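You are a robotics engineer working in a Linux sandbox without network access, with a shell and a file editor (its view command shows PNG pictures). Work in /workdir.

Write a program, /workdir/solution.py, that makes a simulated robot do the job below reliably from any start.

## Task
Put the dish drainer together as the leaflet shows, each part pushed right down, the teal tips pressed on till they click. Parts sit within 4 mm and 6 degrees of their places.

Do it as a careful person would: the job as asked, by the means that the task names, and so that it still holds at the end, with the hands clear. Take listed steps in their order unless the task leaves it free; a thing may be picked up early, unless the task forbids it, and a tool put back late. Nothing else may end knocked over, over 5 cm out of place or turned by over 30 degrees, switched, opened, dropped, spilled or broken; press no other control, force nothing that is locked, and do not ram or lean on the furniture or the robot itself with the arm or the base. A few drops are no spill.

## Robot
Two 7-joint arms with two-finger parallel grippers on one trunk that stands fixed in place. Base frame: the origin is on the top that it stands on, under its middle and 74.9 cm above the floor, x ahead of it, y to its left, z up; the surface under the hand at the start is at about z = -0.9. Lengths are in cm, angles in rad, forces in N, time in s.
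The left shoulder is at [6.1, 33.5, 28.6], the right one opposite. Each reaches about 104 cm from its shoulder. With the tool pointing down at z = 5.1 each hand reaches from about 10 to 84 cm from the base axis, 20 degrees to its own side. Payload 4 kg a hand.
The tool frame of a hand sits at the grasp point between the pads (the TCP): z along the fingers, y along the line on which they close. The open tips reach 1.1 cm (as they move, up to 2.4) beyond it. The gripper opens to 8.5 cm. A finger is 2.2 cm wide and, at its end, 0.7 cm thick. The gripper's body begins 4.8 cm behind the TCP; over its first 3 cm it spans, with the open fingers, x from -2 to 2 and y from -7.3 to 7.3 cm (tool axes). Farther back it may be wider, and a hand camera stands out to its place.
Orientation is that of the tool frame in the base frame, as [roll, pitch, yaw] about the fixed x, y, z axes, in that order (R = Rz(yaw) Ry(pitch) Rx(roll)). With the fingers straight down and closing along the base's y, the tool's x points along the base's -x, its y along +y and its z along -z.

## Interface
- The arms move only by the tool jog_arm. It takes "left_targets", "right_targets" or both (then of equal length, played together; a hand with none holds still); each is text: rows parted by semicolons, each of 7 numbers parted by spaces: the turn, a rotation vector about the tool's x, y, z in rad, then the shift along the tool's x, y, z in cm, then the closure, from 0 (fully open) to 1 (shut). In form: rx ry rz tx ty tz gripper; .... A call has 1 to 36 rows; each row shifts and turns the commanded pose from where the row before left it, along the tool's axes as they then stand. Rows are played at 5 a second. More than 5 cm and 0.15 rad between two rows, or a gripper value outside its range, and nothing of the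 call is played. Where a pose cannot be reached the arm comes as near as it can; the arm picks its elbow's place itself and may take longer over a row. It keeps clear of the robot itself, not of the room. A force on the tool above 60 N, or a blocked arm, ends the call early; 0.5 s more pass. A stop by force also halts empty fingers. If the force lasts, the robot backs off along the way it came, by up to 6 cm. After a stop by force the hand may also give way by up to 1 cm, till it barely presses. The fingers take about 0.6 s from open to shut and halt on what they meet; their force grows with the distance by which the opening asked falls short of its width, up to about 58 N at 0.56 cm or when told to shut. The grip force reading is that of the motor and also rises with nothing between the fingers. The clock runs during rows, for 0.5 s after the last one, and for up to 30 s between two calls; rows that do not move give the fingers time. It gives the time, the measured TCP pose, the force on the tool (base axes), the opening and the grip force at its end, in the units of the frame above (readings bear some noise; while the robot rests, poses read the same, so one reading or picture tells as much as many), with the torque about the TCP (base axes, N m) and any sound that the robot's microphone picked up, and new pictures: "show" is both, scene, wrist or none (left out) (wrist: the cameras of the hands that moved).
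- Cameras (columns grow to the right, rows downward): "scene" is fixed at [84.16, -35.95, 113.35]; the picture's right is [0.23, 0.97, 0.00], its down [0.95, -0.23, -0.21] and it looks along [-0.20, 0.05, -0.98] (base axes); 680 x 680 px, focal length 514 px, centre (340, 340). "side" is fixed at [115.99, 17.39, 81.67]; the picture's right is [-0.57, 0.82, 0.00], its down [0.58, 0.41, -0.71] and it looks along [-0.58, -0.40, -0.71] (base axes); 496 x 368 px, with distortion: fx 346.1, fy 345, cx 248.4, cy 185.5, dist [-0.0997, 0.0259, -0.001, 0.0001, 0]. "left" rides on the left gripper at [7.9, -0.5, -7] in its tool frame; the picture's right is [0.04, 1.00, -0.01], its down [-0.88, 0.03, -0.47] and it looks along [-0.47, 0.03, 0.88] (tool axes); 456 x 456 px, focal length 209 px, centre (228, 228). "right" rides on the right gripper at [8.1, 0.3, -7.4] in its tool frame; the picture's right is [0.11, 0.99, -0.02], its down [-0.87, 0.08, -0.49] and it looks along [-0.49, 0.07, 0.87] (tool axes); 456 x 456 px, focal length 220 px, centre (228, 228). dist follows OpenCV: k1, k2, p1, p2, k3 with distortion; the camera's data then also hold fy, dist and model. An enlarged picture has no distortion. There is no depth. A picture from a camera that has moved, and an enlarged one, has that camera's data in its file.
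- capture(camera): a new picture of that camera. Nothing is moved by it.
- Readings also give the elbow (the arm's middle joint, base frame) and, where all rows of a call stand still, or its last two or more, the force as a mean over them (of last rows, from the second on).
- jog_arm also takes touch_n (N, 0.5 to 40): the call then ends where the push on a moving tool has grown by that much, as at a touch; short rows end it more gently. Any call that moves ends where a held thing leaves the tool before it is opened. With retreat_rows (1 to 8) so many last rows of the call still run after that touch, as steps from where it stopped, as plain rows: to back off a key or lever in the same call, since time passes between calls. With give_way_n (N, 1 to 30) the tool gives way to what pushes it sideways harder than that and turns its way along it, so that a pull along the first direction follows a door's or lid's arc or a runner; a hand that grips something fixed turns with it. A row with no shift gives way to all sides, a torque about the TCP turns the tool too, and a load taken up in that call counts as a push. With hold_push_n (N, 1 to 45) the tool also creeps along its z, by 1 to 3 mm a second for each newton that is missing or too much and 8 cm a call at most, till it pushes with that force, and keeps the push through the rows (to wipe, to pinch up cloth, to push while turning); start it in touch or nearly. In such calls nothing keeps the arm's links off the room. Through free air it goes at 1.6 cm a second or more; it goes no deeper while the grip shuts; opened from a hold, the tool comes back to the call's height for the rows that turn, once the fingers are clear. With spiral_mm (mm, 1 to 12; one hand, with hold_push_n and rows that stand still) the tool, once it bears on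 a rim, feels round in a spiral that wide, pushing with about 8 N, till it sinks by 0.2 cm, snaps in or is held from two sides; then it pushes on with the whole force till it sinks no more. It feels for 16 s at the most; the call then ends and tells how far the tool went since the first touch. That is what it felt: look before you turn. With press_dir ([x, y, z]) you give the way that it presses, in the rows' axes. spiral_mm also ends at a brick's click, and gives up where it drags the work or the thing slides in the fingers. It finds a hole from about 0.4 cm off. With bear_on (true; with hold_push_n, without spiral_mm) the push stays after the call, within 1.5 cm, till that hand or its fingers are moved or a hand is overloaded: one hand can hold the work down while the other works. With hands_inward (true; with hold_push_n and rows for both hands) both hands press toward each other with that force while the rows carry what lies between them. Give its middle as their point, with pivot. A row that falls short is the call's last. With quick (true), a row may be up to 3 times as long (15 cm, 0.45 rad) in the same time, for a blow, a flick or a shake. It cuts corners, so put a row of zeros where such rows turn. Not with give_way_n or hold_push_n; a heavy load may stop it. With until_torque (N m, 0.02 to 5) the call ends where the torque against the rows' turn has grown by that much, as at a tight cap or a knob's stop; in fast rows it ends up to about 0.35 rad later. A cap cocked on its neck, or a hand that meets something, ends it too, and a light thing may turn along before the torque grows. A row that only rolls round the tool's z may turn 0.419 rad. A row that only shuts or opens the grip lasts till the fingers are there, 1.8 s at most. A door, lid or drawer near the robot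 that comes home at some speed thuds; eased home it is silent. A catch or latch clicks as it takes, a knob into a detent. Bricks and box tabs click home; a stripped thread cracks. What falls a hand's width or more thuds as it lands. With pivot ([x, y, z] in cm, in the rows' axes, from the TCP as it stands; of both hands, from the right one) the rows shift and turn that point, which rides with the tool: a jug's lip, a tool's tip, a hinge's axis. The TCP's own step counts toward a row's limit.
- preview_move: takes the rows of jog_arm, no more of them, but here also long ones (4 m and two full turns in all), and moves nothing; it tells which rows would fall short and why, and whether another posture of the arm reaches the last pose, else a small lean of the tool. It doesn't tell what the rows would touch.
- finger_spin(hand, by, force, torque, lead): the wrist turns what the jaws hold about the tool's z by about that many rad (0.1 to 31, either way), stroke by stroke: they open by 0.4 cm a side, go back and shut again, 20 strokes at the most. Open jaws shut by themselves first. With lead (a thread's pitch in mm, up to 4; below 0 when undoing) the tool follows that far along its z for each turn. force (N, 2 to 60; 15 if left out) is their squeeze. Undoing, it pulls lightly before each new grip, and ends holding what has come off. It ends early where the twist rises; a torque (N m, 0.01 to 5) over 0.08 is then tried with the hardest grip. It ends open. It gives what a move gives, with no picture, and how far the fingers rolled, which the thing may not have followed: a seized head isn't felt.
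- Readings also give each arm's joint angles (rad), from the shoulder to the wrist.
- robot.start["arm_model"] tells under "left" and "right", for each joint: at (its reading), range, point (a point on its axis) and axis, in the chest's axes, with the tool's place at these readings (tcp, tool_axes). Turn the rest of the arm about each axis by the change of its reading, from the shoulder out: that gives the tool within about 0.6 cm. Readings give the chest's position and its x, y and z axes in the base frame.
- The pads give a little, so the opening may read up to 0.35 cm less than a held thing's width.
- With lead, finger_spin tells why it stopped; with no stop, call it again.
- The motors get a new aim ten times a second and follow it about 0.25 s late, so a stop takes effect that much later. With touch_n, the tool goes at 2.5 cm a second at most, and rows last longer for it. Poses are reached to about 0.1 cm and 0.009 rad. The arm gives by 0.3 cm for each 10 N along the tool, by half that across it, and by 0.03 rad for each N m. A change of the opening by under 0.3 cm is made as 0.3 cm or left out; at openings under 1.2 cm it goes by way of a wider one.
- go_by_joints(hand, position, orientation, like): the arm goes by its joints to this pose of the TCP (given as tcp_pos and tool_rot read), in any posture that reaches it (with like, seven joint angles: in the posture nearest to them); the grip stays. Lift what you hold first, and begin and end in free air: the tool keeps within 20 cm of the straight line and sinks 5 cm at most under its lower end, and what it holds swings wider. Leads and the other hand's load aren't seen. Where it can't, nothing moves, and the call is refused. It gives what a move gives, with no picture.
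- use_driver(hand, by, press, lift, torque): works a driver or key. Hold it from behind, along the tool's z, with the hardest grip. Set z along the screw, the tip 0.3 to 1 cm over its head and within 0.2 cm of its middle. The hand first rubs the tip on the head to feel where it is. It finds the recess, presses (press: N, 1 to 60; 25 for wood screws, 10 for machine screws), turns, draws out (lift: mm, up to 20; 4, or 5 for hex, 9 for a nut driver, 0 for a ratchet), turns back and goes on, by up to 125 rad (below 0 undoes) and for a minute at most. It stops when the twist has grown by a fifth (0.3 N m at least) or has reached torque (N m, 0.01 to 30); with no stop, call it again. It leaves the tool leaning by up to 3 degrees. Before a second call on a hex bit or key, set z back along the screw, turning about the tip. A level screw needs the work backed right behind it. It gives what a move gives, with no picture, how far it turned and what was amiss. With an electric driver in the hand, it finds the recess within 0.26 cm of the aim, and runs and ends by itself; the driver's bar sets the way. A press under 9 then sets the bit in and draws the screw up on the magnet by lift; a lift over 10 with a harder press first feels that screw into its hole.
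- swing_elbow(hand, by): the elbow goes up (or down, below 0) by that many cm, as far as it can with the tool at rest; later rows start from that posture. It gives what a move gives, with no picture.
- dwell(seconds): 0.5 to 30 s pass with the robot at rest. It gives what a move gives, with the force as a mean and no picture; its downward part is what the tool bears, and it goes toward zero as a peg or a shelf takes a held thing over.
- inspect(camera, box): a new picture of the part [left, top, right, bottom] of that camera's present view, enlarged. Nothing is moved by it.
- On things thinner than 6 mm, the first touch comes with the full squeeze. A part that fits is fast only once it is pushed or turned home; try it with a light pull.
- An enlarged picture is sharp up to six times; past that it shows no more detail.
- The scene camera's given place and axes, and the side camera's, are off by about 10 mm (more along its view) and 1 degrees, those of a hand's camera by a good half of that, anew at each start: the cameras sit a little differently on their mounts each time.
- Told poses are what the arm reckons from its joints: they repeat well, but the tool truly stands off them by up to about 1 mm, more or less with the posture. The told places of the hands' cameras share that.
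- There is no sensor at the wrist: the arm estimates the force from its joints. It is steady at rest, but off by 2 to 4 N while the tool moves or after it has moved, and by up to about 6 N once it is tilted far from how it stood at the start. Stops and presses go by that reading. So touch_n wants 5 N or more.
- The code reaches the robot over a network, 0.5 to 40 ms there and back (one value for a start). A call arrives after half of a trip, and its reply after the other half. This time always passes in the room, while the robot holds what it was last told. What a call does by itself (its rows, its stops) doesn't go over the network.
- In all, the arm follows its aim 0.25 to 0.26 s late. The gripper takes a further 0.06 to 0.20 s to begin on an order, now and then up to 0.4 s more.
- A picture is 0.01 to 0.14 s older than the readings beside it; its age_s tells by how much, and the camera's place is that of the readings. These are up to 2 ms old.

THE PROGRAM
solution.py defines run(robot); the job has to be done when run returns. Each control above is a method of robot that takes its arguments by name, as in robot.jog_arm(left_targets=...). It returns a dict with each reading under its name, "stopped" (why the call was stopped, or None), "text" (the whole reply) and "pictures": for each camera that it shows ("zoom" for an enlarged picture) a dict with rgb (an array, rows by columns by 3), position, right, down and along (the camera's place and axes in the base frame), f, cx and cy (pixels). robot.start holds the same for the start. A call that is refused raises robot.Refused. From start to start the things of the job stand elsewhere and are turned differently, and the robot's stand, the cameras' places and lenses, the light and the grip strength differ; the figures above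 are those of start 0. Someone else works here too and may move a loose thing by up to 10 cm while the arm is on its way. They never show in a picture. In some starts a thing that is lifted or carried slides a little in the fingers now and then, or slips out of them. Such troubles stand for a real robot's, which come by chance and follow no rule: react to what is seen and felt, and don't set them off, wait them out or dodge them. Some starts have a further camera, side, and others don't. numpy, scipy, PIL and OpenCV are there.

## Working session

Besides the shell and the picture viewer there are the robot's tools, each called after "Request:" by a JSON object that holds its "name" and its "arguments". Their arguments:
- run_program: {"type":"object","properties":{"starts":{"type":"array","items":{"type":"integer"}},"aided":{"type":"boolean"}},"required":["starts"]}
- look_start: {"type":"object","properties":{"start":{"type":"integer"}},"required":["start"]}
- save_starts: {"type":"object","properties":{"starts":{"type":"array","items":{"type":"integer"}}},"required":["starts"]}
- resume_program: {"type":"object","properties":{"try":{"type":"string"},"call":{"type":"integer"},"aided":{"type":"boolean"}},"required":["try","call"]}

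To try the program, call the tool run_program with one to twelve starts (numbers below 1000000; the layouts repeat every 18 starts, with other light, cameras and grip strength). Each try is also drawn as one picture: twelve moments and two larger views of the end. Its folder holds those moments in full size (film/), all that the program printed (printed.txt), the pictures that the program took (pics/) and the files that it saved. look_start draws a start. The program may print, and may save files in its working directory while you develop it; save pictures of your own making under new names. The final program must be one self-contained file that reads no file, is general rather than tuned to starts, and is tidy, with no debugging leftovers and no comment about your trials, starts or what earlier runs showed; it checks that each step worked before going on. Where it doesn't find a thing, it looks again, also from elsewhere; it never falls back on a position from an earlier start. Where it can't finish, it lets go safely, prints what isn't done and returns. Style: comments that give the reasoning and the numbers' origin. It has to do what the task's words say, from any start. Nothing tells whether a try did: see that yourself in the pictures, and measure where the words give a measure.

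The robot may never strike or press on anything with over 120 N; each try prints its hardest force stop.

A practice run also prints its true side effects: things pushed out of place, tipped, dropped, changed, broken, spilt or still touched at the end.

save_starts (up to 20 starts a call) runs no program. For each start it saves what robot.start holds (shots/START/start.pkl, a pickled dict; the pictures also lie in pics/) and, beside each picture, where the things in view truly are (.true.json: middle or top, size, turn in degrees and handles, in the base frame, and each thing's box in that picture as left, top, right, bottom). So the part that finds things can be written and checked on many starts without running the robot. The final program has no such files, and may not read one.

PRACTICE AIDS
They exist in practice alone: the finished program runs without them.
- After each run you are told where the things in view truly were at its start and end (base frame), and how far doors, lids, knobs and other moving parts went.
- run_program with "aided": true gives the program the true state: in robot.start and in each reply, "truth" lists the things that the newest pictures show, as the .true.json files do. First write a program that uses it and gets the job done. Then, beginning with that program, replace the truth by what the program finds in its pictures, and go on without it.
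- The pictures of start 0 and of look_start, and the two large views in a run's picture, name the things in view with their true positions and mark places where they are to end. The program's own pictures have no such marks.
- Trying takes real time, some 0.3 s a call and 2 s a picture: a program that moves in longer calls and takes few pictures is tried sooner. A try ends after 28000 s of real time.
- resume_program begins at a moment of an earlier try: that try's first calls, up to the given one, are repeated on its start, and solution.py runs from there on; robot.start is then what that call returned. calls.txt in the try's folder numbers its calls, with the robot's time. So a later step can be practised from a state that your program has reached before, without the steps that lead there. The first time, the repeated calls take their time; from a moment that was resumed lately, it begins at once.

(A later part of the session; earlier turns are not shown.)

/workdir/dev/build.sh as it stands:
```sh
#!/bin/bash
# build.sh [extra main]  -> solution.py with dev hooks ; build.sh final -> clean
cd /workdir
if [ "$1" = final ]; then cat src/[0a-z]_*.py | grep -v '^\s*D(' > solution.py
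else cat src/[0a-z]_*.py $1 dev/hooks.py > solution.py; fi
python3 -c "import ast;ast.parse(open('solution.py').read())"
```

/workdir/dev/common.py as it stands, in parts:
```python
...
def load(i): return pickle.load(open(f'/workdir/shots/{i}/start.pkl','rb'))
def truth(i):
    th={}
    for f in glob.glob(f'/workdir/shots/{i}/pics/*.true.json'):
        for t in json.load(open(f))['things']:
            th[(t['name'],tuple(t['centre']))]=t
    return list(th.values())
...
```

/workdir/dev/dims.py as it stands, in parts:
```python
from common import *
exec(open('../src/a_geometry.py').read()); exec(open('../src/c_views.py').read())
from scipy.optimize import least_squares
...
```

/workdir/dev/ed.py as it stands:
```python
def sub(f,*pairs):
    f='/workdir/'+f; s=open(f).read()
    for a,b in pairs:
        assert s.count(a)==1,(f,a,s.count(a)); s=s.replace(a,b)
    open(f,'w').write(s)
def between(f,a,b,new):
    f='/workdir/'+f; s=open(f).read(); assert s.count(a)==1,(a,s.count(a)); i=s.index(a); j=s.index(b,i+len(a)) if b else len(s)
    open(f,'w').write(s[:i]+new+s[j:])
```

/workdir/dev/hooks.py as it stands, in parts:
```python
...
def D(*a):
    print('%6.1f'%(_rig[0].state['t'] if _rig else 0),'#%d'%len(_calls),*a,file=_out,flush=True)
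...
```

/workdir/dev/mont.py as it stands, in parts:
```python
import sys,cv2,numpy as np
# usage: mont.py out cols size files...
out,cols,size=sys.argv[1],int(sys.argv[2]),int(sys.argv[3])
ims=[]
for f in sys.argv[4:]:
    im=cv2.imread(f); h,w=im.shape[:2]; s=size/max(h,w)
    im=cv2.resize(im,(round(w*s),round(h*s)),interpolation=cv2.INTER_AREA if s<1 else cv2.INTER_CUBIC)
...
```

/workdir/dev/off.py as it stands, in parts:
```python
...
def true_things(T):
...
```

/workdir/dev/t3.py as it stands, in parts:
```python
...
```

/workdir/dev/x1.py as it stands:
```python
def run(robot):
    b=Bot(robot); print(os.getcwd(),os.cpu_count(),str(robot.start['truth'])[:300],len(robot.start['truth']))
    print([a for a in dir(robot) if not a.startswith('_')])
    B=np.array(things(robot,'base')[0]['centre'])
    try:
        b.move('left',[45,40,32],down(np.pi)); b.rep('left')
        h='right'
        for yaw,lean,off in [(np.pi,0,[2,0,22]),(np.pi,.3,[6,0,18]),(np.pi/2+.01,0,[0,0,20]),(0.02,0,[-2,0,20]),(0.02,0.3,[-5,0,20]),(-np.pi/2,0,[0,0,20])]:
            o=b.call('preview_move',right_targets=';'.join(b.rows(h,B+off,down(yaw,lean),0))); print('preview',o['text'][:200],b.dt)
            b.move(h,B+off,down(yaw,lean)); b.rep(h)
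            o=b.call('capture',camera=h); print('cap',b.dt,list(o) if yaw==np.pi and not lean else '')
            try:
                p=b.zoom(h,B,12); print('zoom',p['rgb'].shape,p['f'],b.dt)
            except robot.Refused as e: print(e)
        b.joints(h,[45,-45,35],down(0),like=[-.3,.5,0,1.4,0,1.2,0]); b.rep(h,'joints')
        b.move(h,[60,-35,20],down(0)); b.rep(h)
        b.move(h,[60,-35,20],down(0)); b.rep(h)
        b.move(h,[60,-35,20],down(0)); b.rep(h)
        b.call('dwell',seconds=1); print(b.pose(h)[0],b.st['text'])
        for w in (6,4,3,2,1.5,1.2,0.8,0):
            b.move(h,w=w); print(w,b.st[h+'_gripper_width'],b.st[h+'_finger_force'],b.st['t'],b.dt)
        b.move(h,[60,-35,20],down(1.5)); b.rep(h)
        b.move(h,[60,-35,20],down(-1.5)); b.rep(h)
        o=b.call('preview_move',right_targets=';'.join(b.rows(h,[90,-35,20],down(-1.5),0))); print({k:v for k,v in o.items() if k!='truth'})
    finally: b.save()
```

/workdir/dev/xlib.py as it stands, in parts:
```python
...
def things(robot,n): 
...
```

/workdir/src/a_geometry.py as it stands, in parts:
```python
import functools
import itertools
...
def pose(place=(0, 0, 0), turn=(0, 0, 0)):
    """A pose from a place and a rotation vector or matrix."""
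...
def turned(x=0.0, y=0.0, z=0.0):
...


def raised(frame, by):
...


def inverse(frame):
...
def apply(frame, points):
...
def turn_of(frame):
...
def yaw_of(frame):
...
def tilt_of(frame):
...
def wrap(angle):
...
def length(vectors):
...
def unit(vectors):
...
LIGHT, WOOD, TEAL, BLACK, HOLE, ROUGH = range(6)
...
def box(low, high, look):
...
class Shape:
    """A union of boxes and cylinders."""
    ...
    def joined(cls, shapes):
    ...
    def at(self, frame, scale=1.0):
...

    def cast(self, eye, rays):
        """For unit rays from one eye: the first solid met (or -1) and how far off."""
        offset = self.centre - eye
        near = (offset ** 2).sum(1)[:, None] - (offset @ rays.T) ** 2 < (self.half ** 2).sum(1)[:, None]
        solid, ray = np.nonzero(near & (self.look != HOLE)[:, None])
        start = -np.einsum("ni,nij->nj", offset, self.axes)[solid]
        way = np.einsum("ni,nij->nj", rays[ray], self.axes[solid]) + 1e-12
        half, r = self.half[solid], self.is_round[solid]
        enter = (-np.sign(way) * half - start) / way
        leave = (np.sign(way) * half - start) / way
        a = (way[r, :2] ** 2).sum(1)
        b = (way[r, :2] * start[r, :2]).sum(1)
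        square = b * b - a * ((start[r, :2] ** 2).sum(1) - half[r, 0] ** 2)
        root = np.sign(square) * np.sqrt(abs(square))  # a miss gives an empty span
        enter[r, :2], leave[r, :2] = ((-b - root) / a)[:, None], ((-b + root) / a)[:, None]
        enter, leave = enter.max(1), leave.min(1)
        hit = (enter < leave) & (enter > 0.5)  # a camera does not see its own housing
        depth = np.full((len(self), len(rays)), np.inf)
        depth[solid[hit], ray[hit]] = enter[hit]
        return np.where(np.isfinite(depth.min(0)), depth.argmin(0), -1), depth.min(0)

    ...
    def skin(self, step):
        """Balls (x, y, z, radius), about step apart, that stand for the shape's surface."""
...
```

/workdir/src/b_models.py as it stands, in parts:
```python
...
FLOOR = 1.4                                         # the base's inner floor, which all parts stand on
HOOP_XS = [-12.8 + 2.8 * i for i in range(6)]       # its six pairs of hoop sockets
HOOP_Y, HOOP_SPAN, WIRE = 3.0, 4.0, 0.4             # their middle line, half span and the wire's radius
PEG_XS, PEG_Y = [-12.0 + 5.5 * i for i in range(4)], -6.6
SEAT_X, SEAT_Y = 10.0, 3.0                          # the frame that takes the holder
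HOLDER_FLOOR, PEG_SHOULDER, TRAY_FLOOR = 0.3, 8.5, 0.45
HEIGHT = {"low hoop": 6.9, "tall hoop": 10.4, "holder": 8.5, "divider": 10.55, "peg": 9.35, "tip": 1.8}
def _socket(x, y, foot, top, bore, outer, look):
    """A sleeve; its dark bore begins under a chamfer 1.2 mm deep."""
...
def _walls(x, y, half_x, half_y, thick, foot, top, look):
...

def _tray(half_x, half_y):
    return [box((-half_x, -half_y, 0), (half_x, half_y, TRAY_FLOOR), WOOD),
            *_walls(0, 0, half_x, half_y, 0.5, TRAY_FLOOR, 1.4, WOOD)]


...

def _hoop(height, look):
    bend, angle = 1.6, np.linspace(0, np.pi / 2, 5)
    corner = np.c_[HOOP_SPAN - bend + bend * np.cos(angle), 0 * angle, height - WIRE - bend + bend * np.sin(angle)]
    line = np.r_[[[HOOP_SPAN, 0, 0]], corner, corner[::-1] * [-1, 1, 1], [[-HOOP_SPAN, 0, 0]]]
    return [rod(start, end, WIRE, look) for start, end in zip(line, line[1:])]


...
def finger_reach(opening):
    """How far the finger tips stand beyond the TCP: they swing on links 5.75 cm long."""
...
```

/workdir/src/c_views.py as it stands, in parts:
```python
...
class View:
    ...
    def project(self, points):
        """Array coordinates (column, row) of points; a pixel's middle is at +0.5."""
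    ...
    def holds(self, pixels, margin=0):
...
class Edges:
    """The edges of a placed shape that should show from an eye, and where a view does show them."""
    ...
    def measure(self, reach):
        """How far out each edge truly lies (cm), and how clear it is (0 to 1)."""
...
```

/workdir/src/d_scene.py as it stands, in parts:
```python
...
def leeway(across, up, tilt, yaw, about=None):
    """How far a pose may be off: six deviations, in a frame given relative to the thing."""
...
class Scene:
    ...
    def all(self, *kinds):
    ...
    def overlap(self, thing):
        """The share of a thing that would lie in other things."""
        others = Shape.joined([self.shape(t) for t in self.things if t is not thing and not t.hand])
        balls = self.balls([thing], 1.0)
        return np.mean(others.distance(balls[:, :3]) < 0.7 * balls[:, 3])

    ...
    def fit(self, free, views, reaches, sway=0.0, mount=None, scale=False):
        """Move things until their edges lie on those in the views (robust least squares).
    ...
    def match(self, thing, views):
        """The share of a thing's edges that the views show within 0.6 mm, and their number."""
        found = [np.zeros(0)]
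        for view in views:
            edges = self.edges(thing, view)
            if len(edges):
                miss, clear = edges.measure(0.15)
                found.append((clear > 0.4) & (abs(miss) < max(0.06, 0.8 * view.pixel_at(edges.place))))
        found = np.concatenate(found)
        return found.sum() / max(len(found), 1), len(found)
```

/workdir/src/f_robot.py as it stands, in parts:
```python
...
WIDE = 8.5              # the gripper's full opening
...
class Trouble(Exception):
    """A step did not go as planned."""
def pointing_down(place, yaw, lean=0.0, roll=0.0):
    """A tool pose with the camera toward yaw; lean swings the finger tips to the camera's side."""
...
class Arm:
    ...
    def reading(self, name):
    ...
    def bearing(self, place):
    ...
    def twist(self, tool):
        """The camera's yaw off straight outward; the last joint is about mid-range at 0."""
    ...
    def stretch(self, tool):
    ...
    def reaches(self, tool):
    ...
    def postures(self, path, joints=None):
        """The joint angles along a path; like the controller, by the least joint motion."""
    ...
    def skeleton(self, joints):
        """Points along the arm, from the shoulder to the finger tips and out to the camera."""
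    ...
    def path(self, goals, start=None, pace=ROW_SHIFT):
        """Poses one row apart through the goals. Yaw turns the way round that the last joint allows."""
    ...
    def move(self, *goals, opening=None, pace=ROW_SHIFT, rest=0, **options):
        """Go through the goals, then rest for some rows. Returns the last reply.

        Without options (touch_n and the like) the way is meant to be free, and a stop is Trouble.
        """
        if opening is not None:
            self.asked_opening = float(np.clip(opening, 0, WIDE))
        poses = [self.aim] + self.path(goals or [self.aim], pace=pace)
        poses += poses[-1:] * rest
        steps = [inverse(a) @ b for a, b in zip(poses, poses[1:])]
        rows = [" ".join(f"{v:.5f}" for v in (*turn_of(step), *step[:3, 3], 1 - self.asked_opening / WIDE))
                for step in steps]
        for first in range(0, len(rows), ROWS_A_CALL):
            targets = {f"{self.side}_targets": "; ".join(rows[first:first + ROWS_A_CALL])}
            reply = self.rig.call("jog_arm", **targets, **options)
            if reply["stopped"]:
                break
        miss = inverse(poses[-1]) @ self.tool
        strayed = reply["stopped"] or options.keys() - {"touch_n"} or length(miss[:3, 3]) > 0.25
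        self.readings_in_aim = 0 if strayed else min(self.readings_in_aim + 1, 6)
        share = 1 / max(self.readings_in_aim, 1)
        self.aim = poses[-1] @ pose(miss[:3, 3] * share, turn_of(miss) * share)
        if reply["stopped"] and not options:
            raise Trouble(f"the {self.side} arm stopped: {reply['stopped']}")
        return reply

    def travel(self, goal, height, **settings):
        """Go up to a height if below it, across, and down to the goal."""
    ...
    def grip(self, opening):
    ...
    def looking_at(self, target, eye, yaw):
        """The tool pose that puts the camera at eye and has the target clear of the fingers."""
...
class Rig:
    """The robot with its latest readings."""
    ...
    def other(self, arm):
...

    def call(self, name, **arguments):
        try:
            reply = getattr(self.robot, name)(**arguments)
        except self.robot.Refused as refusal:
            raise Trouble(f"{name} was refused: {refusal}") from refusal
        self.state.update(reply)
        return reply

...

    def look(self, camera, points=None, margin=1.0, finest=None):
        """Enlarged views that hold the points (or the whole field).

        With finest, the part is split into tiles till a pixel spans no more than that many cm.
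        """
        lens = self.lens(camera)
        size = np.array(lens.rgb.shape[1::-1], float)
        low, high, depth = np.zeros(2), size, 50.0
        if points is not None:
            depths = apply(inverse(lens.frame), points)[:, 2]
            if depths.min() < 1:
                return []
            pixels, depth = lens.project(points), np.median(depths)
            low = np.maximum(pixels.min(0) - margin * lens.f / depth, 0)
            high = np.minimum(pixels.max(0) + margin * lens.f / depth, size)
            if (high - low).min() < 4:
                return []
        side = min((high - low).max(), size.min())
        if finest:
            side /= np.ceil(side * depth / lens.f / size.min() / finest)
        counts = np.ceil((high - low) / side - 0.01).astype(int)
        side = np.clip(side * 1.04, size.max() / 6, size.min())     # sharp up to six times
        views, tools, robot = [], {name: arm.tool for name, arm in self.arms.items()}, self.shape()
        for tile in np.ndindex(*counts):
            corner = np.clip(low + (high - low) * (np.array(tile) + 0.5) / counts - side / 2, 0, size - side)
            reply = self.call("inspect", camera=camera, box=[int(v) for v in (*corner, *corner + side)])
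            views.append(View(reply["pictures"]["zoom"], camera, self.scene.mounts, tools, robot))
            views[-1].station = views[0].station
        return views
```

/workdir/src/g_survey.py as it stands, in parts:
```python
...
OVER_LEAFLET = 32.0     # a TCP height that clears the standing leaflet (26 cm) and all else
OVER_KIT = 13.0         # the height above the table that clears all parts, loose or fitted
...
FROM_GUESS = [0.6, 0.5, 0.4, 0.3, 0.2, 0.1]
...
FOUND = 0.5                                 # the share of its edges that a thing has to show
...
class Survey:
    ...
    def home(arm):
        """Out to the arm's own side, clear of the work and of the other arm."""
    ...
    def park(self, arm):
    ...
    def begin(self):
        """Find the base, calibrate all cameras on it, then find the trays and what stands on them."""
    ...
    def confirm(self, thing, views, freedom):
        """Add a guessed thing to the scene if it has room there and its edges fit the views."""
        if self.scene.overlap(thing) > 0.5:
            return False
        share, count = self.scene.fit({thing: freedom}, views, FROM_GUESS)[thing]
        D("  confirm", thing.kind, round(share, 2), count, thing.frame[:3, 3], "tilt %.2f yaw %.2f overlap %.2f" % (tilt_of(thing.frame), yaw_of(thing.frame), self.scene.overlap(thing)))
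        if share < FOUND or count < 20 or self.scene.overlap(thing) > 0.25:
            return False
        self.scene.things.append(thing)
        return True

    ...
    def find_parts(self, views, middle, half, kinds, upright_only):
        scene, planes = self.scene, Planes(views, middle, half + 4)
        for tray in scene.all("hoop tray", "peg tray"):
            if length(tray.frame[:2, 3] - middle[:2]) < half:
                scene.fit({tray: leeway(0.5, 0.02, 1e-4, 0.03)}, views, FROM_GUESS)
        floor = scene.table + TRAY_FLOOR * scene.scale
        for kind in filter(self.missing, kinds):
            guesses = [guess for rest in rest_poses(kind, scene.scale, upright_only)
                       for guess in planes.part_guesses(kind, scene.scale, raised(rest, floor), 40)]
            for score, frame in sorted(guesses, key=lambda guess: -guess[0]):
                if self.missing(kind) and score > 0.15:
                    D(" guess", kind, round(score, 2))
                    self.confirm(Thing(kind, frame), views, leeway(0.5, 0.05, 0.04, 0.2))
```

```bash
cd /workdir/dev && python3 - <<'EOF'
from ed import *
between('src/b_models.py','def _tray(','def _hoop(height','''def _tray():
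    return [box((-10.4, -11.2, 0), (10.4, 11.2, TRAY_FLOOR), WOOD), *_walls(0, 0, 10.6, 11.37, 0.47, 0, 1.42, WOOD)]


def _hoop_tray():
    return _tray() + [solid for x in (-6.22, 0, 6.22) for y in (-9.32, -1.32, 1.32, 9.32)
                      for solid in _socket(x, y, TRAY_FLOOR, 2.2, 0.4, 0.8, WOOD)]


def _peg_tray():
    stand = _walls(5.53, -7.0, 3.05, 0.67, 0.42, TRAY_FLOOR, 2.35, WOOD)
    return _tray() + stand + [solid for y in (-7.5, -2.5, 2.5, 7.5)
                              for solid in _socket(-7.03, y, TRAY_FLOOR, 2.15, 0.62, 1.02, WOOD)]


''')
sub('src/g_survey.py',('''        if share < FOUND or count < 20 or''','''        # Wood on a table of any colour shows fewer edges than the parts do.
        if share < FOUND * (0.6 if "tray" in thing.kind else 1) or count < 20 or'''))
EOF
python3 t3.py 2>&1 | awk '/ guess/{g=$0;next}{print g,$0;g=""}' | cut -c1-700; python3 mont.py /tmp/m.png 1 1824 /tmp/007_start0left.png >/dev/null; python3 -c "
import cv2,numpy as np
cv2.imwrite('/tmp/m.png',np.vstack([cv2.imread(f'/tmp/007_start{n}.png') for n in ('0left','26left','26right')]))"
```

```text
   confirm peg tray 0.65 401 [65.632  3.675 -0.742] tilt 0.00 yaw 1.45 overlap 0.00
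 0.9813358783721924
 guess holder 0.64   confirm holder 0.66 769 [62.848  8.058 -0.487] tilt 0.01 yaw 1.69 overlap 0.20
 guess divider 0.34   confirm divider 0.12 236 [62.457 10.14  -0.21 ] tilt 0.06 yaw 0.03 overlap 0.24
 guess divider 0.3   confirm divider 0.14 217 [58.34   7.929 -0.132] tilt 0.05 yaw 1.50 overlap 0.50
 guess divider 0.3   confirm divider 0.71 229 [73.457  8.467 -0.331] tilt 0.05 yaw 1.45 overlap 0.00
 guess peg 0.54   confirm peg 0.56 172 [72.467 -4.484 -0.475] tilt 0.00 yaw 0.00 overlap 0.18
 guess peg 0.54   confirm peg 0.48 217 [54.833 -4.545 -0.428] tilt 0.01 yaw -0.00 overlap 0.00
 guess peg 0.52   confirm peg 0.5 208 [67.778 -2.005 -0.488] tilt 0.01 yaw -0.00 overlap 0.09
 guess peg 0.51   confirm peg 0.48 229 [62.814 -1.783 -0.329] tilt 0.01 yaw -0.00 overlap 0.00
 guess peg 0.2   confirm peg 0.21 208 [63.841  3.653 -0.113] tilt 0.05 yaw -0.00 overlap 0.00
 guess peg 0.2   confirm peg 0.32 114 [66.599 10.979 -0.362] tilt 0.07 yaw -0.00 overlap 0.55
 guess peg 0.19   confirm peg 0.13 200 [64.265  8.308 -0.233] tilt 0.03 yaw -0.00 overlap 0.00
 guess peg 0.18   confirm peg 0.11 158 [66.07   8.029 -0.372] tilt 0.05 yaw -0.00 overlap 0.09
 guess peg 0.17   confirm peg 0.12 225 [82.433 -2.313 -0.177] tilt 0.17 yaw 0.01 overlap 0.00
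 guess peg 0.17   confirm peg 0.2 123 [58.745  9.903 -0.289] tilt 0.06 yaw 0.00 overlap 0.18
 guess peg 0.17   confirm peg 0.09 169 [84.136 13.412 -0.173] tilt 0.17 yaw 0.00 overlap 0.00
 guess peg 0.16   confirm peg 0.23 206 [71.27  -0.818 -0.383] tilt 0.06 yaw 0.00 overlap 0.00
 guess peg 0.15   confirm peg 0.22 178 [67.111  1.588 -0.303] tilt 0.10 yaw 0.00 overlap 0.00
 guess tip 0.69   confirm tip 0.76 104 [55.848  3.545 -0.375] tilt 0.02 yaw 0.00 overlap 0.00
 guess tip 0.68   confirm tip 0.83 90 [63.217  2.908 -0.425] tilt 0.06 yaw 0.00 overlap 0.50
 guess tip 0.68   confirm tip 0.76 103 [71.49  -0.838 -0.433] tilt 0.02 yaw 0.00 overlap 0.50
 guess tip 0.61   confirm tip 0.74 100 [66.913  1.76  -0.471] tilt 0.05 yaw 0.00 overlap 0.50
 guess tip 0.32   confirm tip 0.07 27 [66.458  6.39  -0.086] tilt 0.00 yaw 0.00 overlap 0.50
 guess tip 0.31   confirm tip 0.34 29 [59.214  5.443 -0.096] tilt 0.02 yaw 0.00 overlap 0.50
 guess tip 0.19   confirm tip 0.1 40 [66.57   8.421 -0.088] tilt 0.04 yaw -0.00 overlap 0.00
 guess tip 0.16 2.606795310974121
   confirm hoop tray 0.7 538 [ 49.595 -58.397  -0.802] tilt 0.00 yaw 1.29 overlap 0.00
 1.2383875846862793
 guess tall hoop 0.48   confirm tall hoop 0.62 587 [ 46.221 -51.603  -0.397] tilt 0.01 yaw 1.98 overlap 0.00
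 guess tall hoop 0.47   confirm tall hoop 0.61 601 [ 43.397 -63.625  -0.363] tilt 0.02 yaw 0.46 overlap 0.00
 guess tall hoop 0.46   confirm tall hoop 0.65 604 [ 56.195 -59.471  -0.371] tilt 0.01 yaw 1.85 overlap 0.00
 guess low hoop 0.54   confirm low hoop 0.78 294 [ 44.071 -56.635  -0.405] tilt 0.02 yaw 2.86 overlap 0.23
 guess low hoop 0.52   confirm low hoop 0.78 409 [ 55.803 -52.009  -0.359] tilt 0.02 yaw 2.91 overlap 0.00
 guess low hoop 0.49   confirm low hoop 0.72 429 [ 50.6   -66.361  -0.384] tilt 0.01 yaw 3.08 overlap 0.00
 2.379143238067627
 holder [ 0.25  0.16 -0.09]; divider [-0.04  0.07  0.07]; peg [ 0.27  0.02 -0.08]; peg [ 0.18 -0.11 -0.09]; tip [-7.15  0.74  0.03]; tall hoop [-0.08 -0.1   0.  ]; tall hoop [-0.   -0.23  0.04]; tall hoop [0.19 0.03 0.03]; low hoop [ 0.07 -0.23 -0.  ]; low hoop [0.1  0.09 0.04]; low hoop [ 0.1  -0.16  0.02];   confirm peg tray 0.58 386 [66.659 14.309 -0.044] tilt 0.00 yaw 1.64 overlap 0.00
 0.8952515125274658
 guess holder 0.62   confirm holder 0.69 777 [60.878 19.959  0.296] tilt 0.00 yaw 1.46 overlap 0.22
 guess divider 0.52   confirm divider 0.8 215 [72.843 20.037  0.376] tilt 0.07 yaw 1.65 overlap 0.00
 guess peg 0.54   confirm peg 0.6 193 [68.35   6.905  0.206] tilt 0.01 yaw -0.00 overlap 0.10
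 guess peg 0.53   confirm peg 0.58 194 [74.853  6.831  0.165] tilt 0.00 yaw -0.00 overlap 0.10
 guess peg 0.53   confirm peg 0.66 174 [59.974  7.373  0.266] tilt 0.01 yaw 0.00 overlap 0.20
 guess peg 0.48   confirm peg 0.55 196 [65.442  9.309  0.22 ] tilt 0.01 yaw 0.00 overlap 0.00
 guess tip 0.7   confirm tip 0.74 122 [68.699 14.698  0.313] tilt 0.02 yaw -0.00 overlap 0.00
 guess tip 0.69   confirm tip 0.62 98 [57.424 14.298  0.313] tilt 0.10 yaw 0.00 overlap 0.00
 guess tip 0.69   confirm tip 0.62 122 [74.394 10.36   0.331] tilt 0.02 yaw -0.00 overlap 0.00
 guess tip 0.68   confirm tip 0.75 114 [65.303 13.679  0.291] tilt 0.02 yaw 0.00 overlap 0.00
 1.870534896850586
   confirm hoop tray 0.66 536 [ 62.138 -47.662  -0.165] tilt 0.00 yaw -1.88 overlap 0.00
 1.2338268756866455
 guess tall hoop 0.47   confirm tall hoop 0.64 565 [ 66.81  -47.211   0.302] tilt 0.01 yaw 1.85 overlap 0.00
 guess tall hoop 0.42   confirm tall hoop 0.63 575 [ 67.975 -42.727   0.326] tilt 0.01 yaw 2.21 overlap 0.00
 guess tall hoop 0.36   confirm tall hoop 0.65 604 [ 53.923 -53.568   0.345] tilt 0.01 yaw 2.61 overlap 0.00
 guess low hoop 0.6   confirm low hoop 0.74 435 [ 58.538 -40.092   0.334] tilt 0.01 yaw 0.15 overlap 0.00
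 guess low hoop 0.59   confirm low hoop 0.78 378 [ 58.933 -44.322   0.316] tilt 0.01 yaw 2.95 overlap 0.00
 guess low hoop 0.56   confirm low hoop 0.71 403 [ 63.728 -56.361   0.306] tilt 0.01 yaw 2.53 overlap 0.00
 2.424236297607422
 holder [ 0.08  0.16 -0.  ]; divider [0.54 0.14 0.08]; peg [ 0.05  0.   -0.09]; peg [ 0.05 -0.07 -0.13]; peg [-0.03  0.07 -0.03]; peg [ 0.04  0.01 -0.08]; tip [0.1  0.1  0.01]; tip [-7.88  0.7   0.01]; tip [ 0.09 -0.04  0.03]; tip [ 0.    0.08 -0.01]; tall hoop [-0.09  0.09  0.  ]; tall hoop [0.08 0.07 0.03]; tall hoop [-0.18 -0.07  0.05]; low hoop [-0.06  0.01  0.03]; low hoop [-0.07  0.08  0.02]; low hoop [-0.07 -0.06  0.01]; 
```

```bash
cd /workdir && cat > src/h_plan.py <<'EOF'


# --------------------------------------------------------------------------
# Planning: where the parts go, how to hold them, and from where to watch.
# --------------------------------------------------------------------------

class Place:
    """Where a part belongs: on the base, or on the part in another place. It goes in by depth."""

    def __init__(self, kind, spot, yaw, depth, on=None):
        self.kind, self.spot, self.yaw, self.depth, self.on = kind, np.array(spot), yaw, depth, on
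        self.part = None

    def host(self, scene):
        return self.on.part if self.on else scene.base

    def frame(self, scene, like=None):
        """The part's pose when home; of the poses that look the same, the one nearest to like."""
        frame = self.host(scene).frame @ pose(self.spot * scene.scale, (0, 0, self.yaw))
        if like is None:
            return frame
        off = yaw_of(inverse(frame) @ like)
        return frame @ turned(z=off if self.kind in ROUND_KINDS else np.pi * round(off / np.pi))


def leaflet():
    """The places in the order of the leaflet's steps 2 to 7 (step 1 is the base itself).

    The hoops are fitted from the holder's end outward, which leaves one side of each free.
    """
    hoops = [Place("low hoop" if i >= 3 else "tall hoop", (HOOP_XS[i], HOOP_Y, FLOOR), np.pi / 2, 1.6)
             for i in (5, 4, 3, 2, 1, 0)]
    holder = Place("holder", (SEAT_X, SEAT_Y, FLOOR), 0, 1.16)
    divider = Place("divider", (0, 0, HOLDER_FLOOR), 0, 7.53, holder)
    pegs = [Place("peg", (x, PEG_Y, FLOOR), 0, 1.8) for x in PEG_XS]
    tips = [Place("tip", (0, 0, PEG_SHOULDER), 0, 0.85, peg) for peg in pegs]
    return [*hoops, holder, divider, *pegs, *tips]


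ROUND_KINDS = ("peg", "tip")
LET_GO = 0.5    # by how much the fingers open to let go; the hoops leave room for little more

# tool is in the part's frame; contact is the pinched point in the tool frame.
Grasp = collections.namedtuple("Grasp", "cost tool contact width")
Plan = collections.namedtuple("Plan", "cost part arm grasp opening pick put")


def pinches(kind):
    """Where a part can be pinched: point, yaw of the hand, width, cost, and the finger depths to try."""
    if "hoop" in kind:
        return [((x, 0, HEIGHT[kind] - WIRE), 0, 2 * WIRE, 0.4 * abs(x), (1.0, 0.5)) for x in (0, -0.8, 0.8, -1.6, 1.6)]
    return {"holder": [((0, y, 7.3), np.pi / 2, 5.6, 0.3 * abs(y), (1.2, 0.4)) for y in (0, -1.5, 1.5, -3, 3)]
            + [((0, y, 7.3), 0, 0.28, 3.0, (1.0,)) for y in (-4.36, 4.36)],
            "divider": [((0, 0, 9.7), 0, 0.4, 0, (0.9, 0.4))],
            "peg": [((0, 0, 7.4), 0, 1.2, 0, (1.3, 0.6))],
            "tip": [((0, 0, 0.9), 0, 1.7, 0, (0.55, 0.3, 0.1))]}[kind]


def grasps(kind, scale):
    """Ways to hold a part, the best first: upright, central and deep."""
    found = []
    rolls = np.arange(-2, 3) * 0.15 if "hoop" in kind else [0]    # a round bar can be taken aslant
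    for point, yaw, width, cost, depths in pinches(kind):
        for (rank, depth), lean, roll in itertools.product(enumerate(depths), np.arange(-5, 6) * 0.15, rolls):
            contact = np.array([0, 0, finger_reach(width * scale) - depth])
            tool = pointing_down(np.array(point) * scale, yaw, roll=roll) @ turned(y=lean) @ pose(-contact)
            found.append(Grasp(cost + 0.6 * rank + 2 * abs(lean) + 3 * lean ** 2 + 4 * abs(roll), tool, contact, width * scale))
    return sorted(found, key=lambda grasp: grasp.cost)


class Room:
    """What is in a hand's way round a part that is, or is to be, at some pose."""

    def __init__(self, scene, part, frame):
        self.scene, self.frame = scene, frame
        others = [thing for thing in scene.things if thing is not part and not thing.hand]
        flats = [thing for thing in others if thing.kind in FLAT_KINDS]
        self.ground = Shape.joined([scene.shape(thing) for thing in flats])
        self.low = self.nearby(scene.balls(flats, 0.8), 5)
        parts = self.nearby(scene.balls([thing for thing in others if thing not in flats], 0.8), 9)
        bars = self.nearby(scene.balls([thing for thing in others if "hoop" in thing.kind], 0.8), 9)
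        self.parts = np.r_[parts, bars - [0, 0, 3, 0]]  # the hand comes from above, so it cannot get under a bar
        count = 24 if part.kind in ROUND_KINDS else 2
        self.twins = [frame @ turned(z=2 * np.pi * i / count) for i in range(count)]

    def nearby(self, balls, radius):
        """The balls within a cone that holds the hand at any lean."""
        return balls[length(balls[:, :2] - self.frame[:2, 3]) < radius + 1.5 * (balls[:, 2] - self.scene.table)]

    def crowding(self, hand, tool, wanted):
        """A cost for how near the hand comes to other parts (wanted cm is ample) and to the ground."""
        def gap(balls):
            return (hand.distance(apply(inverse(tool), balls[:, :3])) - balls[:, 3]).min(initial=9)

        to_parts = gap(self.parts)
        if to_parts < 0.1:
            return np.inf
        corners = apply(tool, hand.corners())
        to_ground = min(gap(self.low), self.ground.distance(corners).min(), corners[:, 2].min() - self.scene.table)
        if to_ground < 0.08:
            return np.inf
        return 6 * max(0, 1 - to_parts / wanted) ** 2 + 3 * max(0, 1 - to_ground / 0.3) ** 2


class Planner:
    def __init__(self, rig):
        self.rig, self.scene = rig, rig.scene

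    def lifted(self, tool, foot):
        """The tool pose raised till a held part, whose foot is at that height, clears all others."""
        return raised(tool, self.scene.table + OVER_KIT * self.scene.scale - foot)

    def strain(self, arm, tool, foot):
        """A cost for how hard a pose, and the lift from it, are on the arm."""
        top = self.lifted(tool, foot)
        if not (arm.reaches(tool) and arm.reaches(top)) or tool[2, 2] > -0.5:
            return np.inf
        return 0.1 * arm.twist(tool) ** 2 + 0.05 * max(0, arm.stretch(top) - 66)

    def best_pose(self, arm, room, grasp, openings, wanted, budget):
        """The cheapest (cost, tool pose, opening) for a grasp in a room, among (opening, its cost)."""
        best = (budget, None, None)
        tools = [(self.strain(arm, twin @ grasp.tool, twin[2, 3]), twin @ grasp.tool) for twin in room.twins]
        for opening, cost in openings:
            hand = self.scene.hand(arm.side, opening)
            for strain, tool in sorted(tools, key=lambda entry: entry[0]):
                if cost + strain < best[0]:
                    best = min(best, (cost + strain + room.crowding(hand, tool, wanted), tool, opening),
                               key=lambda entry: entry[0])
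        return best

    def plan(self, parts, goal, budget=15.0):
        """The cheapest way to take one of the parts to a goal pose, or None."""
        best = None
        for part in parts:
            here, there = Room(self.scene, part, part.frame), Room(self.scene, part, goal)
            for grasp, arm in itertools.product(grasps(part.kind, self.scene.scale), self.rig.arms.values()):
                # Reaching across to the other arm's side crowds the arm that is to watch.
                cost = grasp.cost + 0.5 * (length(part.frame[:3, 3] - arm.shoulder)
                                           > length(part.frame[:3, 3] - self.rig.other(arm).shoulder))
                if cost >= budget:
                    continue
                openings = [(min(grasp.width + 2 * gap, WIDE), risk) for gap, risk in ((0.8, 0), (0.5, 0.5), (0.3, 2))]
                first, pick, opening = self.best_pose(arm, here, grasp, openings, 1.0, budget - cost)
                if pick is None:
                    continue
                second, put, _ = self.best_pose(arm, there, grasp, [(grasp.width + LET_GO, 0)], 0.4, budget - cost - first)
                if put is not None:
                    budget = cost + first + second
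                    best = Plan(budget, part, arm, grasp, opening, inverse(part.frame) @ pick, inverse(goal) @ put)
        return best

    def lookout(self, arm, part, frame, tools):
        """A pose from which this arm's camera best watches the other arm work.

        The other hand passes through the tool poses and at the last has the part at frame.
        Its own camera sees the part from one side only; the second view should add the rest.
        """
        scene, worker = self.scene, self.rig.other(arm)
        shape, target = scene.shape(part, frame), frame[:3, 3]
        cover = [scene.shape(t) for t in scene.things if t is not part] + [scene.hand(worker.side, 1.2).at(tools[-1])]
        swept = np.concatenate([worker.skeleton(joints) for joints in worker.postures(worker.path(tools))[::-3]])

        def information(eye):
            slope = Edges(shape, cover, eye, 0.3).slope(frame) / [1, 1, 1, 5, 5, 5]
            return slope.T @ slope

        known = information(apply(tools[-1], scene.brackets[worker.side][:3, 3])) + 0.2 * np.eye(6)
        options = [(0, arm.aim)] * self.rig.sees(arm.side, target)
        for azimuth, distance in itertools.product(np.arange(0, 2 * np.pi, 0.26), (28, 38, 50)):
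            eye = np.append(target[:2] + distance * np.array([np.cos(azimuth), np.sin(azimuth)]), 38)
            tool = arm.looking_at(target, eye, arm.bearing(eye) + np.clip(wrap(azimuth - arm.bearing(eye)), -1, 1))
            tool[2, 3] = OVER_LEAFLET
            if arm.reaches(tool) and length(tool[:2, 3] - arm.shoulder[:2]) > 25 and tool[0, 3] > 15:
                options.append((0.3 + 0.005 * distance, tool))
        options = [(cost + np.log(np.linalg.inv(known + information(apply(tool, scene.brackets[arm.side][:3, 3])))
                                  .diagonal()[:5].sum()), tool) for cost, tool in options]
        for _, tool in sorted(options, key=lambda option: option[0]):
            joints = arm.postures(arm.path([tool]))[-1]
            if tool[2, 3] > OVER_LEAFLET - 3 and length(arm.skeleton(joints)[:, None] - swept).min() > 17:
                return tool
        return Survey.home(arm)
EOF
cd dev && python3 - <<'EOF'
from ed import *
sub('src/a_geometry.py',('import functools','import collections\nimport functools'),('''    def cast(self, eye, rays):''','''    def corners(self):
        signs = np.array(list(itertools.product((-1, 1), repeat=3)))
        return (self.centre[:, None] + (signs * self.half[:, None]) @ self.axes.transpose(0, 2, 1)).reshape(-1, 3)

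    def cast(self, eye, rays):'''))
sub('src/d_scene.py',('''        """The share of a thing that would lie in other things."""
        others = Shape.joined([self.shape(t) for t in self.things if t is not thing and not t.hand])
        balls = self.balls([thing], 1.0)
        return np.mean(others.distance(balls[:, :3]) < 0.7 * balls[:, 3])''','''        """The share of a thing that would lie within other things."""
        others = Shape.joined([self.shape(t) for t in self.things if t is not thing and not t.hand])
        balls = self.balls([thing], 1.0)
        return np.mean(others.distance(balls[:, :3]) < 0.3 * balls[:, 3])'''),
('within 0.6 mm','within a millimetre'),('edges.measure(0.15)','edges.measure(0.2)'),('max(0.06, 0.8 * view','max(0.1, 0.8 * view'))
sub('src/g_survey.py',("0.03)}, views, FROM_GUESS)\n        floor","0.03)}, views, FROM_GUESS, sway=0.05)\n        floor"))
sub('src/f_robot.py',('''    def look(self, camera''','''    def sees(self, camera, point):
        """Whether a point is well within a camera's field, with no part of the robot close before it."""
        lens = self.lens(camera)
        ring = point + 6 * np.array([[0, 0, 0], [1, 0, 0], [-1, 0, 0], [0, 1, 0], [0, -1, 0], [0, 0, 2]])
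        own_hand = self.scene.hand(camera, self.arms[camera].opening).at(self.arms[camera].tool)
        return bool(lens.holds(lens.project(ring), 10).all() and (own_hand.cast(lens.eye, unit(ring - lens.eye))[0] < 0).all())

    def look(self, camera'''))
EOF
cat > t4.py <<'EOF'
from off import *
class Fake:
    Refused=Exception
    def __init__(s,i): s.start=load(i)
for i in [int(a) for a in sys.argv[1:]] or [26 if i==8 else i for i in range(18)]:
    T=sorted(truth(i),key=lambda t:t['name']!='drainer base'); sc=Scene(); rig=Rig(Fake(i),sc); sc.things=true_things(T); sc.scale=T[0]['size'][0]/30
    P=Planner(rig); t=time.time(); out=[]
    for pl in leaflet():
        parts=[p for p in sc.all(pl.kind) if not p.place]
        if not parts: continue
        p=P.plan(parts,pl.frame(sc))
        if p is None: out.append('NONE'); part=parts[0]
        else:
            part=p.part; tl=np.degrees(np.arccos(-p.pick[2,2]))
            out.append('%s%.1f'%(p.arm.side[0],p.cost)+('/%.0f'%tl if tl>1 else ''))
        pl.part=part; part.place=pl; part.frame=pl.frame(sc)
    print(i,' '.join(o+(' |' if k in(2,5,6,7,11) else '') for k,o in enumerate(out)),'%.0fs'%(time.time()-t),flush=True)
EOF
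python3 t4.py
```

```text
0 r0.0 r0.7 r1.8/9 | r0.1 r0.1 r0.2 | l0.3 | r4.1/43 | r0.0 r0.1 r0.5/9 r0.9/17 | r0.6/9 r0.7 r0.9/9 2s
1 r0.4 r0.9 r1.3/9 | r0.0 r0.4 r0.4 | l0.1 | l0.2 | l1.0/17 l0.5/9 l0.2 l0.1 | l0.6/9 l0.5/9 l0.1 2s
2 r0.1 r1.8/9 r1.9/9 | r0.1 r1.4/9 r1.5/9 | l0.0 | l0.3 | l0.0 l0.0 l0.0 l0.0 | l0.0 l0.0 l0.0 3s
3 r0.1 r1.3/9 r3.9/17 | r0.0 r1.1 r1.7/9 | l0.1 | l0.3 | l0.9/17 l0.5/9 l0.2 l0.0 | l0.6/9 l0.4/9 l0.1 7s
4 r0.3 r0.9 r1.5/17 | r0.1 r0.3 r0.6/9 | l0.2 | l0.3 | r1.0/9 l1.1/17 l0.9/17 l0.5/9 | r1.5/17 l1.0/17 l0.5/9 2s
5 r0.1 r1.2 r9.0/19 | r0.0 r0.6 r0.7 | l0.1 | l0.3 | l0.4/9 l0.1 l0.0 l0.0 | l0.2 l0.0 l0.0 8s
6 r0.4 r1.9/9 r1.9/9 | r0.0 r1.1 r1.2 | l0.4 | l0.3 | l0.0 l0.0 l0.0 l0.0 | l0.0 l0.0 l0.0 3s
7 r0.4 r1.9/9 r1.9/9 | r0.0 r1.5/9 r1.3/9 | l0.1 | l0.4 | r0.0 r0.1 l0.2 l0.1 | r0.5 l0.4/9 l0.2 3s
26 r0.0 r1.4/9 r1.4/9 | r0.0 r1.8/9 r1.4/9 | l0.1 | l0.8/9 | r0.9/9 l1.5/26 l0.9/17 l0.5/9 | r1.5/17 l1.0/17 l0.6/9 3s
9 r0.1 r1.3/9 r2.8/9 | r0.1 r0.7 r0.8 | l0.0 | l0.3 | l0.1 l0.0 l0.0 l0.0 | l0.0 l0.0 l0.0 3s
10 r0.1 r0.2 r0.9/9 | r0.0 r0.1 r0.1 | l0.0 | l0.4 | l0.5/9 l0.2 l0.0 l0.0 | l0.4/9 l0.1 l0.0 1s
11 r0.6/9 r1.2/17 r7.5/19 | r0.0 r0.2 r1.7/17 | l0.1 | l0.2 | r1.1/9 l0.9/17 l0.4/9 l0.1 | l1.1/17 l0.6/9 l0.2 8s
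12 r0.0 r1.4 r1.7 | r0.0 r1.4 r0.7 | l0.0 | l0.5 | r1.0/9 l0.9/17 l0.5/9 l0.3 | l1.0/17 l0.6/9 l0.4/9 2s
13 r1.9/12 r3.0/9 r3.1/9 | r0.0 r0.2 r0.2 | l0.0 | l0.9/9 | r0.9/9 l0.9/17 l0.5/9 l0.3 | l1.0/17 l0.6/9 l0.4/9 6s
14 r0.1 r1.6/9 r3.9/17 | r0.0 r1.3/9 r1.5 | l0.1 | l0.3 | l0.4/9 l0.1 l0.0 l0.0 | l0.2 l0.0 l0.0 3s
15 r0.5 r0.1 r3.4/12 | r0.0 r0.1 r0.2 | l0.0 | l0.3 | l0.5/9 l0.2 l0.0 l0.0 | l0.4/9 l0.1 l0.0 5s
16 r0.0 r2.2/9 r3.2/17 | r0.2 r1.6/9 r1.8/9 | l0.4/9 | l0.3 | l0.0 l0.0 l0.0 l0.0 | l0.0 l0.0 l0.0 5s
17 r0.1 r0.1 r0.4 | r0.1 r0.2 r0.3 | l0.0 | l0.4 | l1.0/17 l0.5/9 l0.3 l0.2 | l0.9/17 l0.4/9 l0.1 1s
```

```bash
cd /workdir && cat > src/i_job.py <<'EOF'


# --------------------------------------------------------------------------
# The job.
# --------------------------------------------------------------------------

TOUCH = 8.0     # N; the force reading is off by up to 4 N in motion
PUSH = 38.0     # N; push fits take up to 36 N
HOVER = 0.7     # the gap at which a held part is lined up with its place


class Job:
    def __init__(self, robot):
        self.scene = Scene()
        self.rig = Rig(robot, self.scene)
        self.survey, self.planner = Survey(self.rig), Planner(self.rig)
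        self.places = leaflet()

    def assemble(self):
        self.survey.begin()
        for place in self.places:
            self.fit_part(place)
        for arm in self.rig.arms.values():
            self.survey.park(arm)

    def loose(self, *kinds):
        return [part for part in self.scene.all(*kinds or KIT) if not part.place and not part.hand]

    def points(self, *things):
        return np.concatenate([self.scene.shape(t, self.rig.frame_of(t)).skin(2)[:, :3] for t in things])

    def fit_part(self, place):
        scene = self.scene
        plan = self.planner.plan(self.loose(place.kind), place.frame(scene))
        arm, part, watcher = plan.arm, plan.part, self.rig.other(plan.arm)
        D("=== PLAN", self.places.index(place), part.kind, arm.side, "cost %.1f" % plan.cost, "at", part.frame[:3, 3], "grasp", plan.pick[:3, 3], plan.pick[:3, 2], "open %.1f" % plan.opening)
        above = raised(place.frame(scene), place.depth * scene.scale + HOVER)
        tools = [self.planner.lifted(part.frame @ plan.pick, part.frame[2, 3]), above @ plan.put]
        lookout = self.planner.lookout(watcher, part, above, tools)
        if lookout is not watcher.aim:
            D("lookout", lookout[:3, 3])
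            watcher.travel(lookout, OVER_LEAFLET, opening=WIDE)
        self.take(plan)
        self.bring(plan, place)
        self.insert(plan, place)
        self.let_go(plan)
        self.check(part, place)

    def take(self, plan):
        scene, arm, part = self.scene, plan.arm, plan.part
        tool = part.frame @ plan.pick
        clear = scene.table + OVER_KIT * scene.scale + 3
        arm.travel(raised(tool, clear - tool[2, 3]), clear if arm.aim[2, 3] < OVER_LEAFLET - 3 else OVER_LEAFLET, opening=WIDE)
        views = self.rig.look(arm.side, self.points(part), 2)
        before = part.frame
        share, count = scene.fit({part: leeway(0.3, 0.02, 0.005, 0.03)}, views, FROM_GUESS)[part]
        D("pre-grasp", round(share, 2), count, (part.frame - before)[:3, 3], turn_of(part.frame @ inverse(before)))
        tool = part.frame @ plan.pick
        arm.move(raised(tool, clear - tool[2, 3]), opening=plan.opening, rest=2)
        if arm.move(tool, touch_n=TOUCH)["stopped"]:
            raise Trouble(f"the hand met something on its way down to the {part.kind}")
        arm.grip(0)
        D("gripped", arm.opening, "of %.2f" % plan.grasp.width, arm.reading("finger_force"), arm.reading("force"), (inverse(tool) @ arm.tool)[:3, 3])
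        part.frame, part.hand = inverse(plan.pick), arm.side
        arm.move(raised(tool, 2.5), pace=0.8)
        arm.move(self.planner.lifted(tool, before[2, 3]), pace=2.5)

    def bring(self, plan, place):
        scene, arm, part = self.scene, plan.arm, plan.part
        home = place.frame(scene)
        arm.move(self.planner.lifted(home @ plan.put, home[2, 3]), pace=3.5)
        height = place.depth * scene.scale + HOVER
        arm.move(raised(home @ plan.put, height + 1), pace=2, rest=1)
        for _ in range(3):
            self.sight(plan, place)
            goal = raised(self.home_tool(part, place), height)
            miss = self.rig.frame_of(part)[:3, 3] - place.frame(scene)[:3, 3]
            D("  miss", miss, "tilt %.3f" % tilt_of(self.rig.frame_of(part)), "opening", arm.opening)
            tilt = tilt_of(self.rig.frame_of(part))
            arm.move(goal, rest=1)
            if length(miss[:2]) < 0.06 and tilt < 0.02:
                break

    def home_tool(self, part, place):
        return place.frame(self.scene, self.rig.frame_of(part)) @ inverse(part.frame)

    def sight(self, plan, place):
        scene, arm, part, host = self.scene, plan.arm, plan.part, place.host(self.scene)
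        points = np.r_[self.points(part), [raised(place.frame(scene), place.depth - 1)[:3, 3]]]
        views = [view for camera in (arm.side, self.rig.other(arm).side) for view in self.rig.look(camera, points, 2.5)]
        D("", [len(self.rig.look(camera, points, 2.5)) for camera in self.rig.fixed_cameras if not self.places.index(place) % 3])
        in_hand = np.array([0.3, 0.05, 0.2, 0.03, 0.06, 0.01]), inverse(part.frame) @ pose(plan.grasp.contact)
        free = {host: leeway(0.2, 0.05, 0.01, 0.02), scene.base: leeway(0.3, 0.05, 1e-4, 0.01), part: in_hand}
        before = {thing: thing.frame for thing in free}
        result = scene.fit(free, views, FROM_GUESS + FROM_NEAR[2:], sway=0.1)
        D("  sight", *["%s %.2f/%d %s %s;" % (t.kind, *result[t], (t.frame - before[t])[:3, 3], turn_of(t.frame @ inverse(before[t]))) for t in free], "sway", views[-1].shift[:3, 3])

    def insert(self, plan, place):
        arm, part = plan.arm, plan.part
        home = self.home_tool(part, place)
        reply = arm.move(raised(home, -0.6), pace=0.25, touch_n=TOUCH)
        D("  touch", (arm.tool - home)[:3, 3], arm.reading("force"))
        for _ in range(12):
            reply = arm.move(raised(arm.aim, -0.2), touch_n=30)
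            D("  push", (arm.tool - home)[:3, 3], (arm.aim - home)[:3, 3], arm.reading("force"), arm.reading("torque"), arm.opening)
            if arm.reading("force")[2] > PUSH:
                break

    def let_go(self, plan):
        arm, part = plan.arm, plan.part
        arm.move(raised(arm.aim, arm.reading("force")[2] * 0.028), touch_n=30)
        D("  eased", arm.reading("force"))
        part.frame, part.hand = self.rig.frame_of(part), None
        arm.grip(plan.grasp.width + LET_GO)
        D("  released", arm.opening, arm.reading("force"))
        arm.move(raised(arm.aim, 3), pace=1)
        arm.move(raised(arm.aim, self.scene.table + OVER_KIT + 4 - arm.aim[2, 3]), rest=1)
        arm.grip(WIDE)

    def check(self, part, place):
        scene = self.scene
        views = [view for camera in self.rig.arms for view in self.rig.look(camera, self.points(part), 3)]
        part.frame = place.frame(scene)
        free = {place.host(scene): leeway(0.1, 0.05, 0.01, 0.02), scene.base: leeway(0.3, 0.05, 1e-4, 0.01), part: leeway(0.1, 0.5, 0.03, 0.03)}
        result = scene.fit(free, views, FROM_GUESS + FROM_NEAR[2:], sway=0.1)
        off = inverse(place.frame(scene)) @ part.frame
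        D("  CHECK", result[part], off[:3, 3], turn_of(off))
        part.place, place.part = place, part


def run(robot):
    Job(robot).assemble()
EOF
cd dev && python3 - <<'EOF'
from ed import *
sub('src/h_plan.py',("LET_GO = 0.5 ","LET_GO = 0.4 "),("LET_GO, 0)], 0.4,","LET_GO, 0)], 0.2,"))
sub('src/f_robot.py',('''    def call(self, name''','''    def frame_of(self, thing):
        return self.arms[thing.hand].tool @ thing.frame if thing.hand else thing.frame

    def call(self, name'''),
('''        miss = inverse(poses[-1]) @ self.tool
''','''        miss = inverse(poses[-1]) @ self.tool
        if abs(self.reading("force")[2]) > 6 and not reply["stopped"]:
            miss = np.eye(4)
'''))
EOF
cd .. && dev/build.sh
```

```text
(no output)
```

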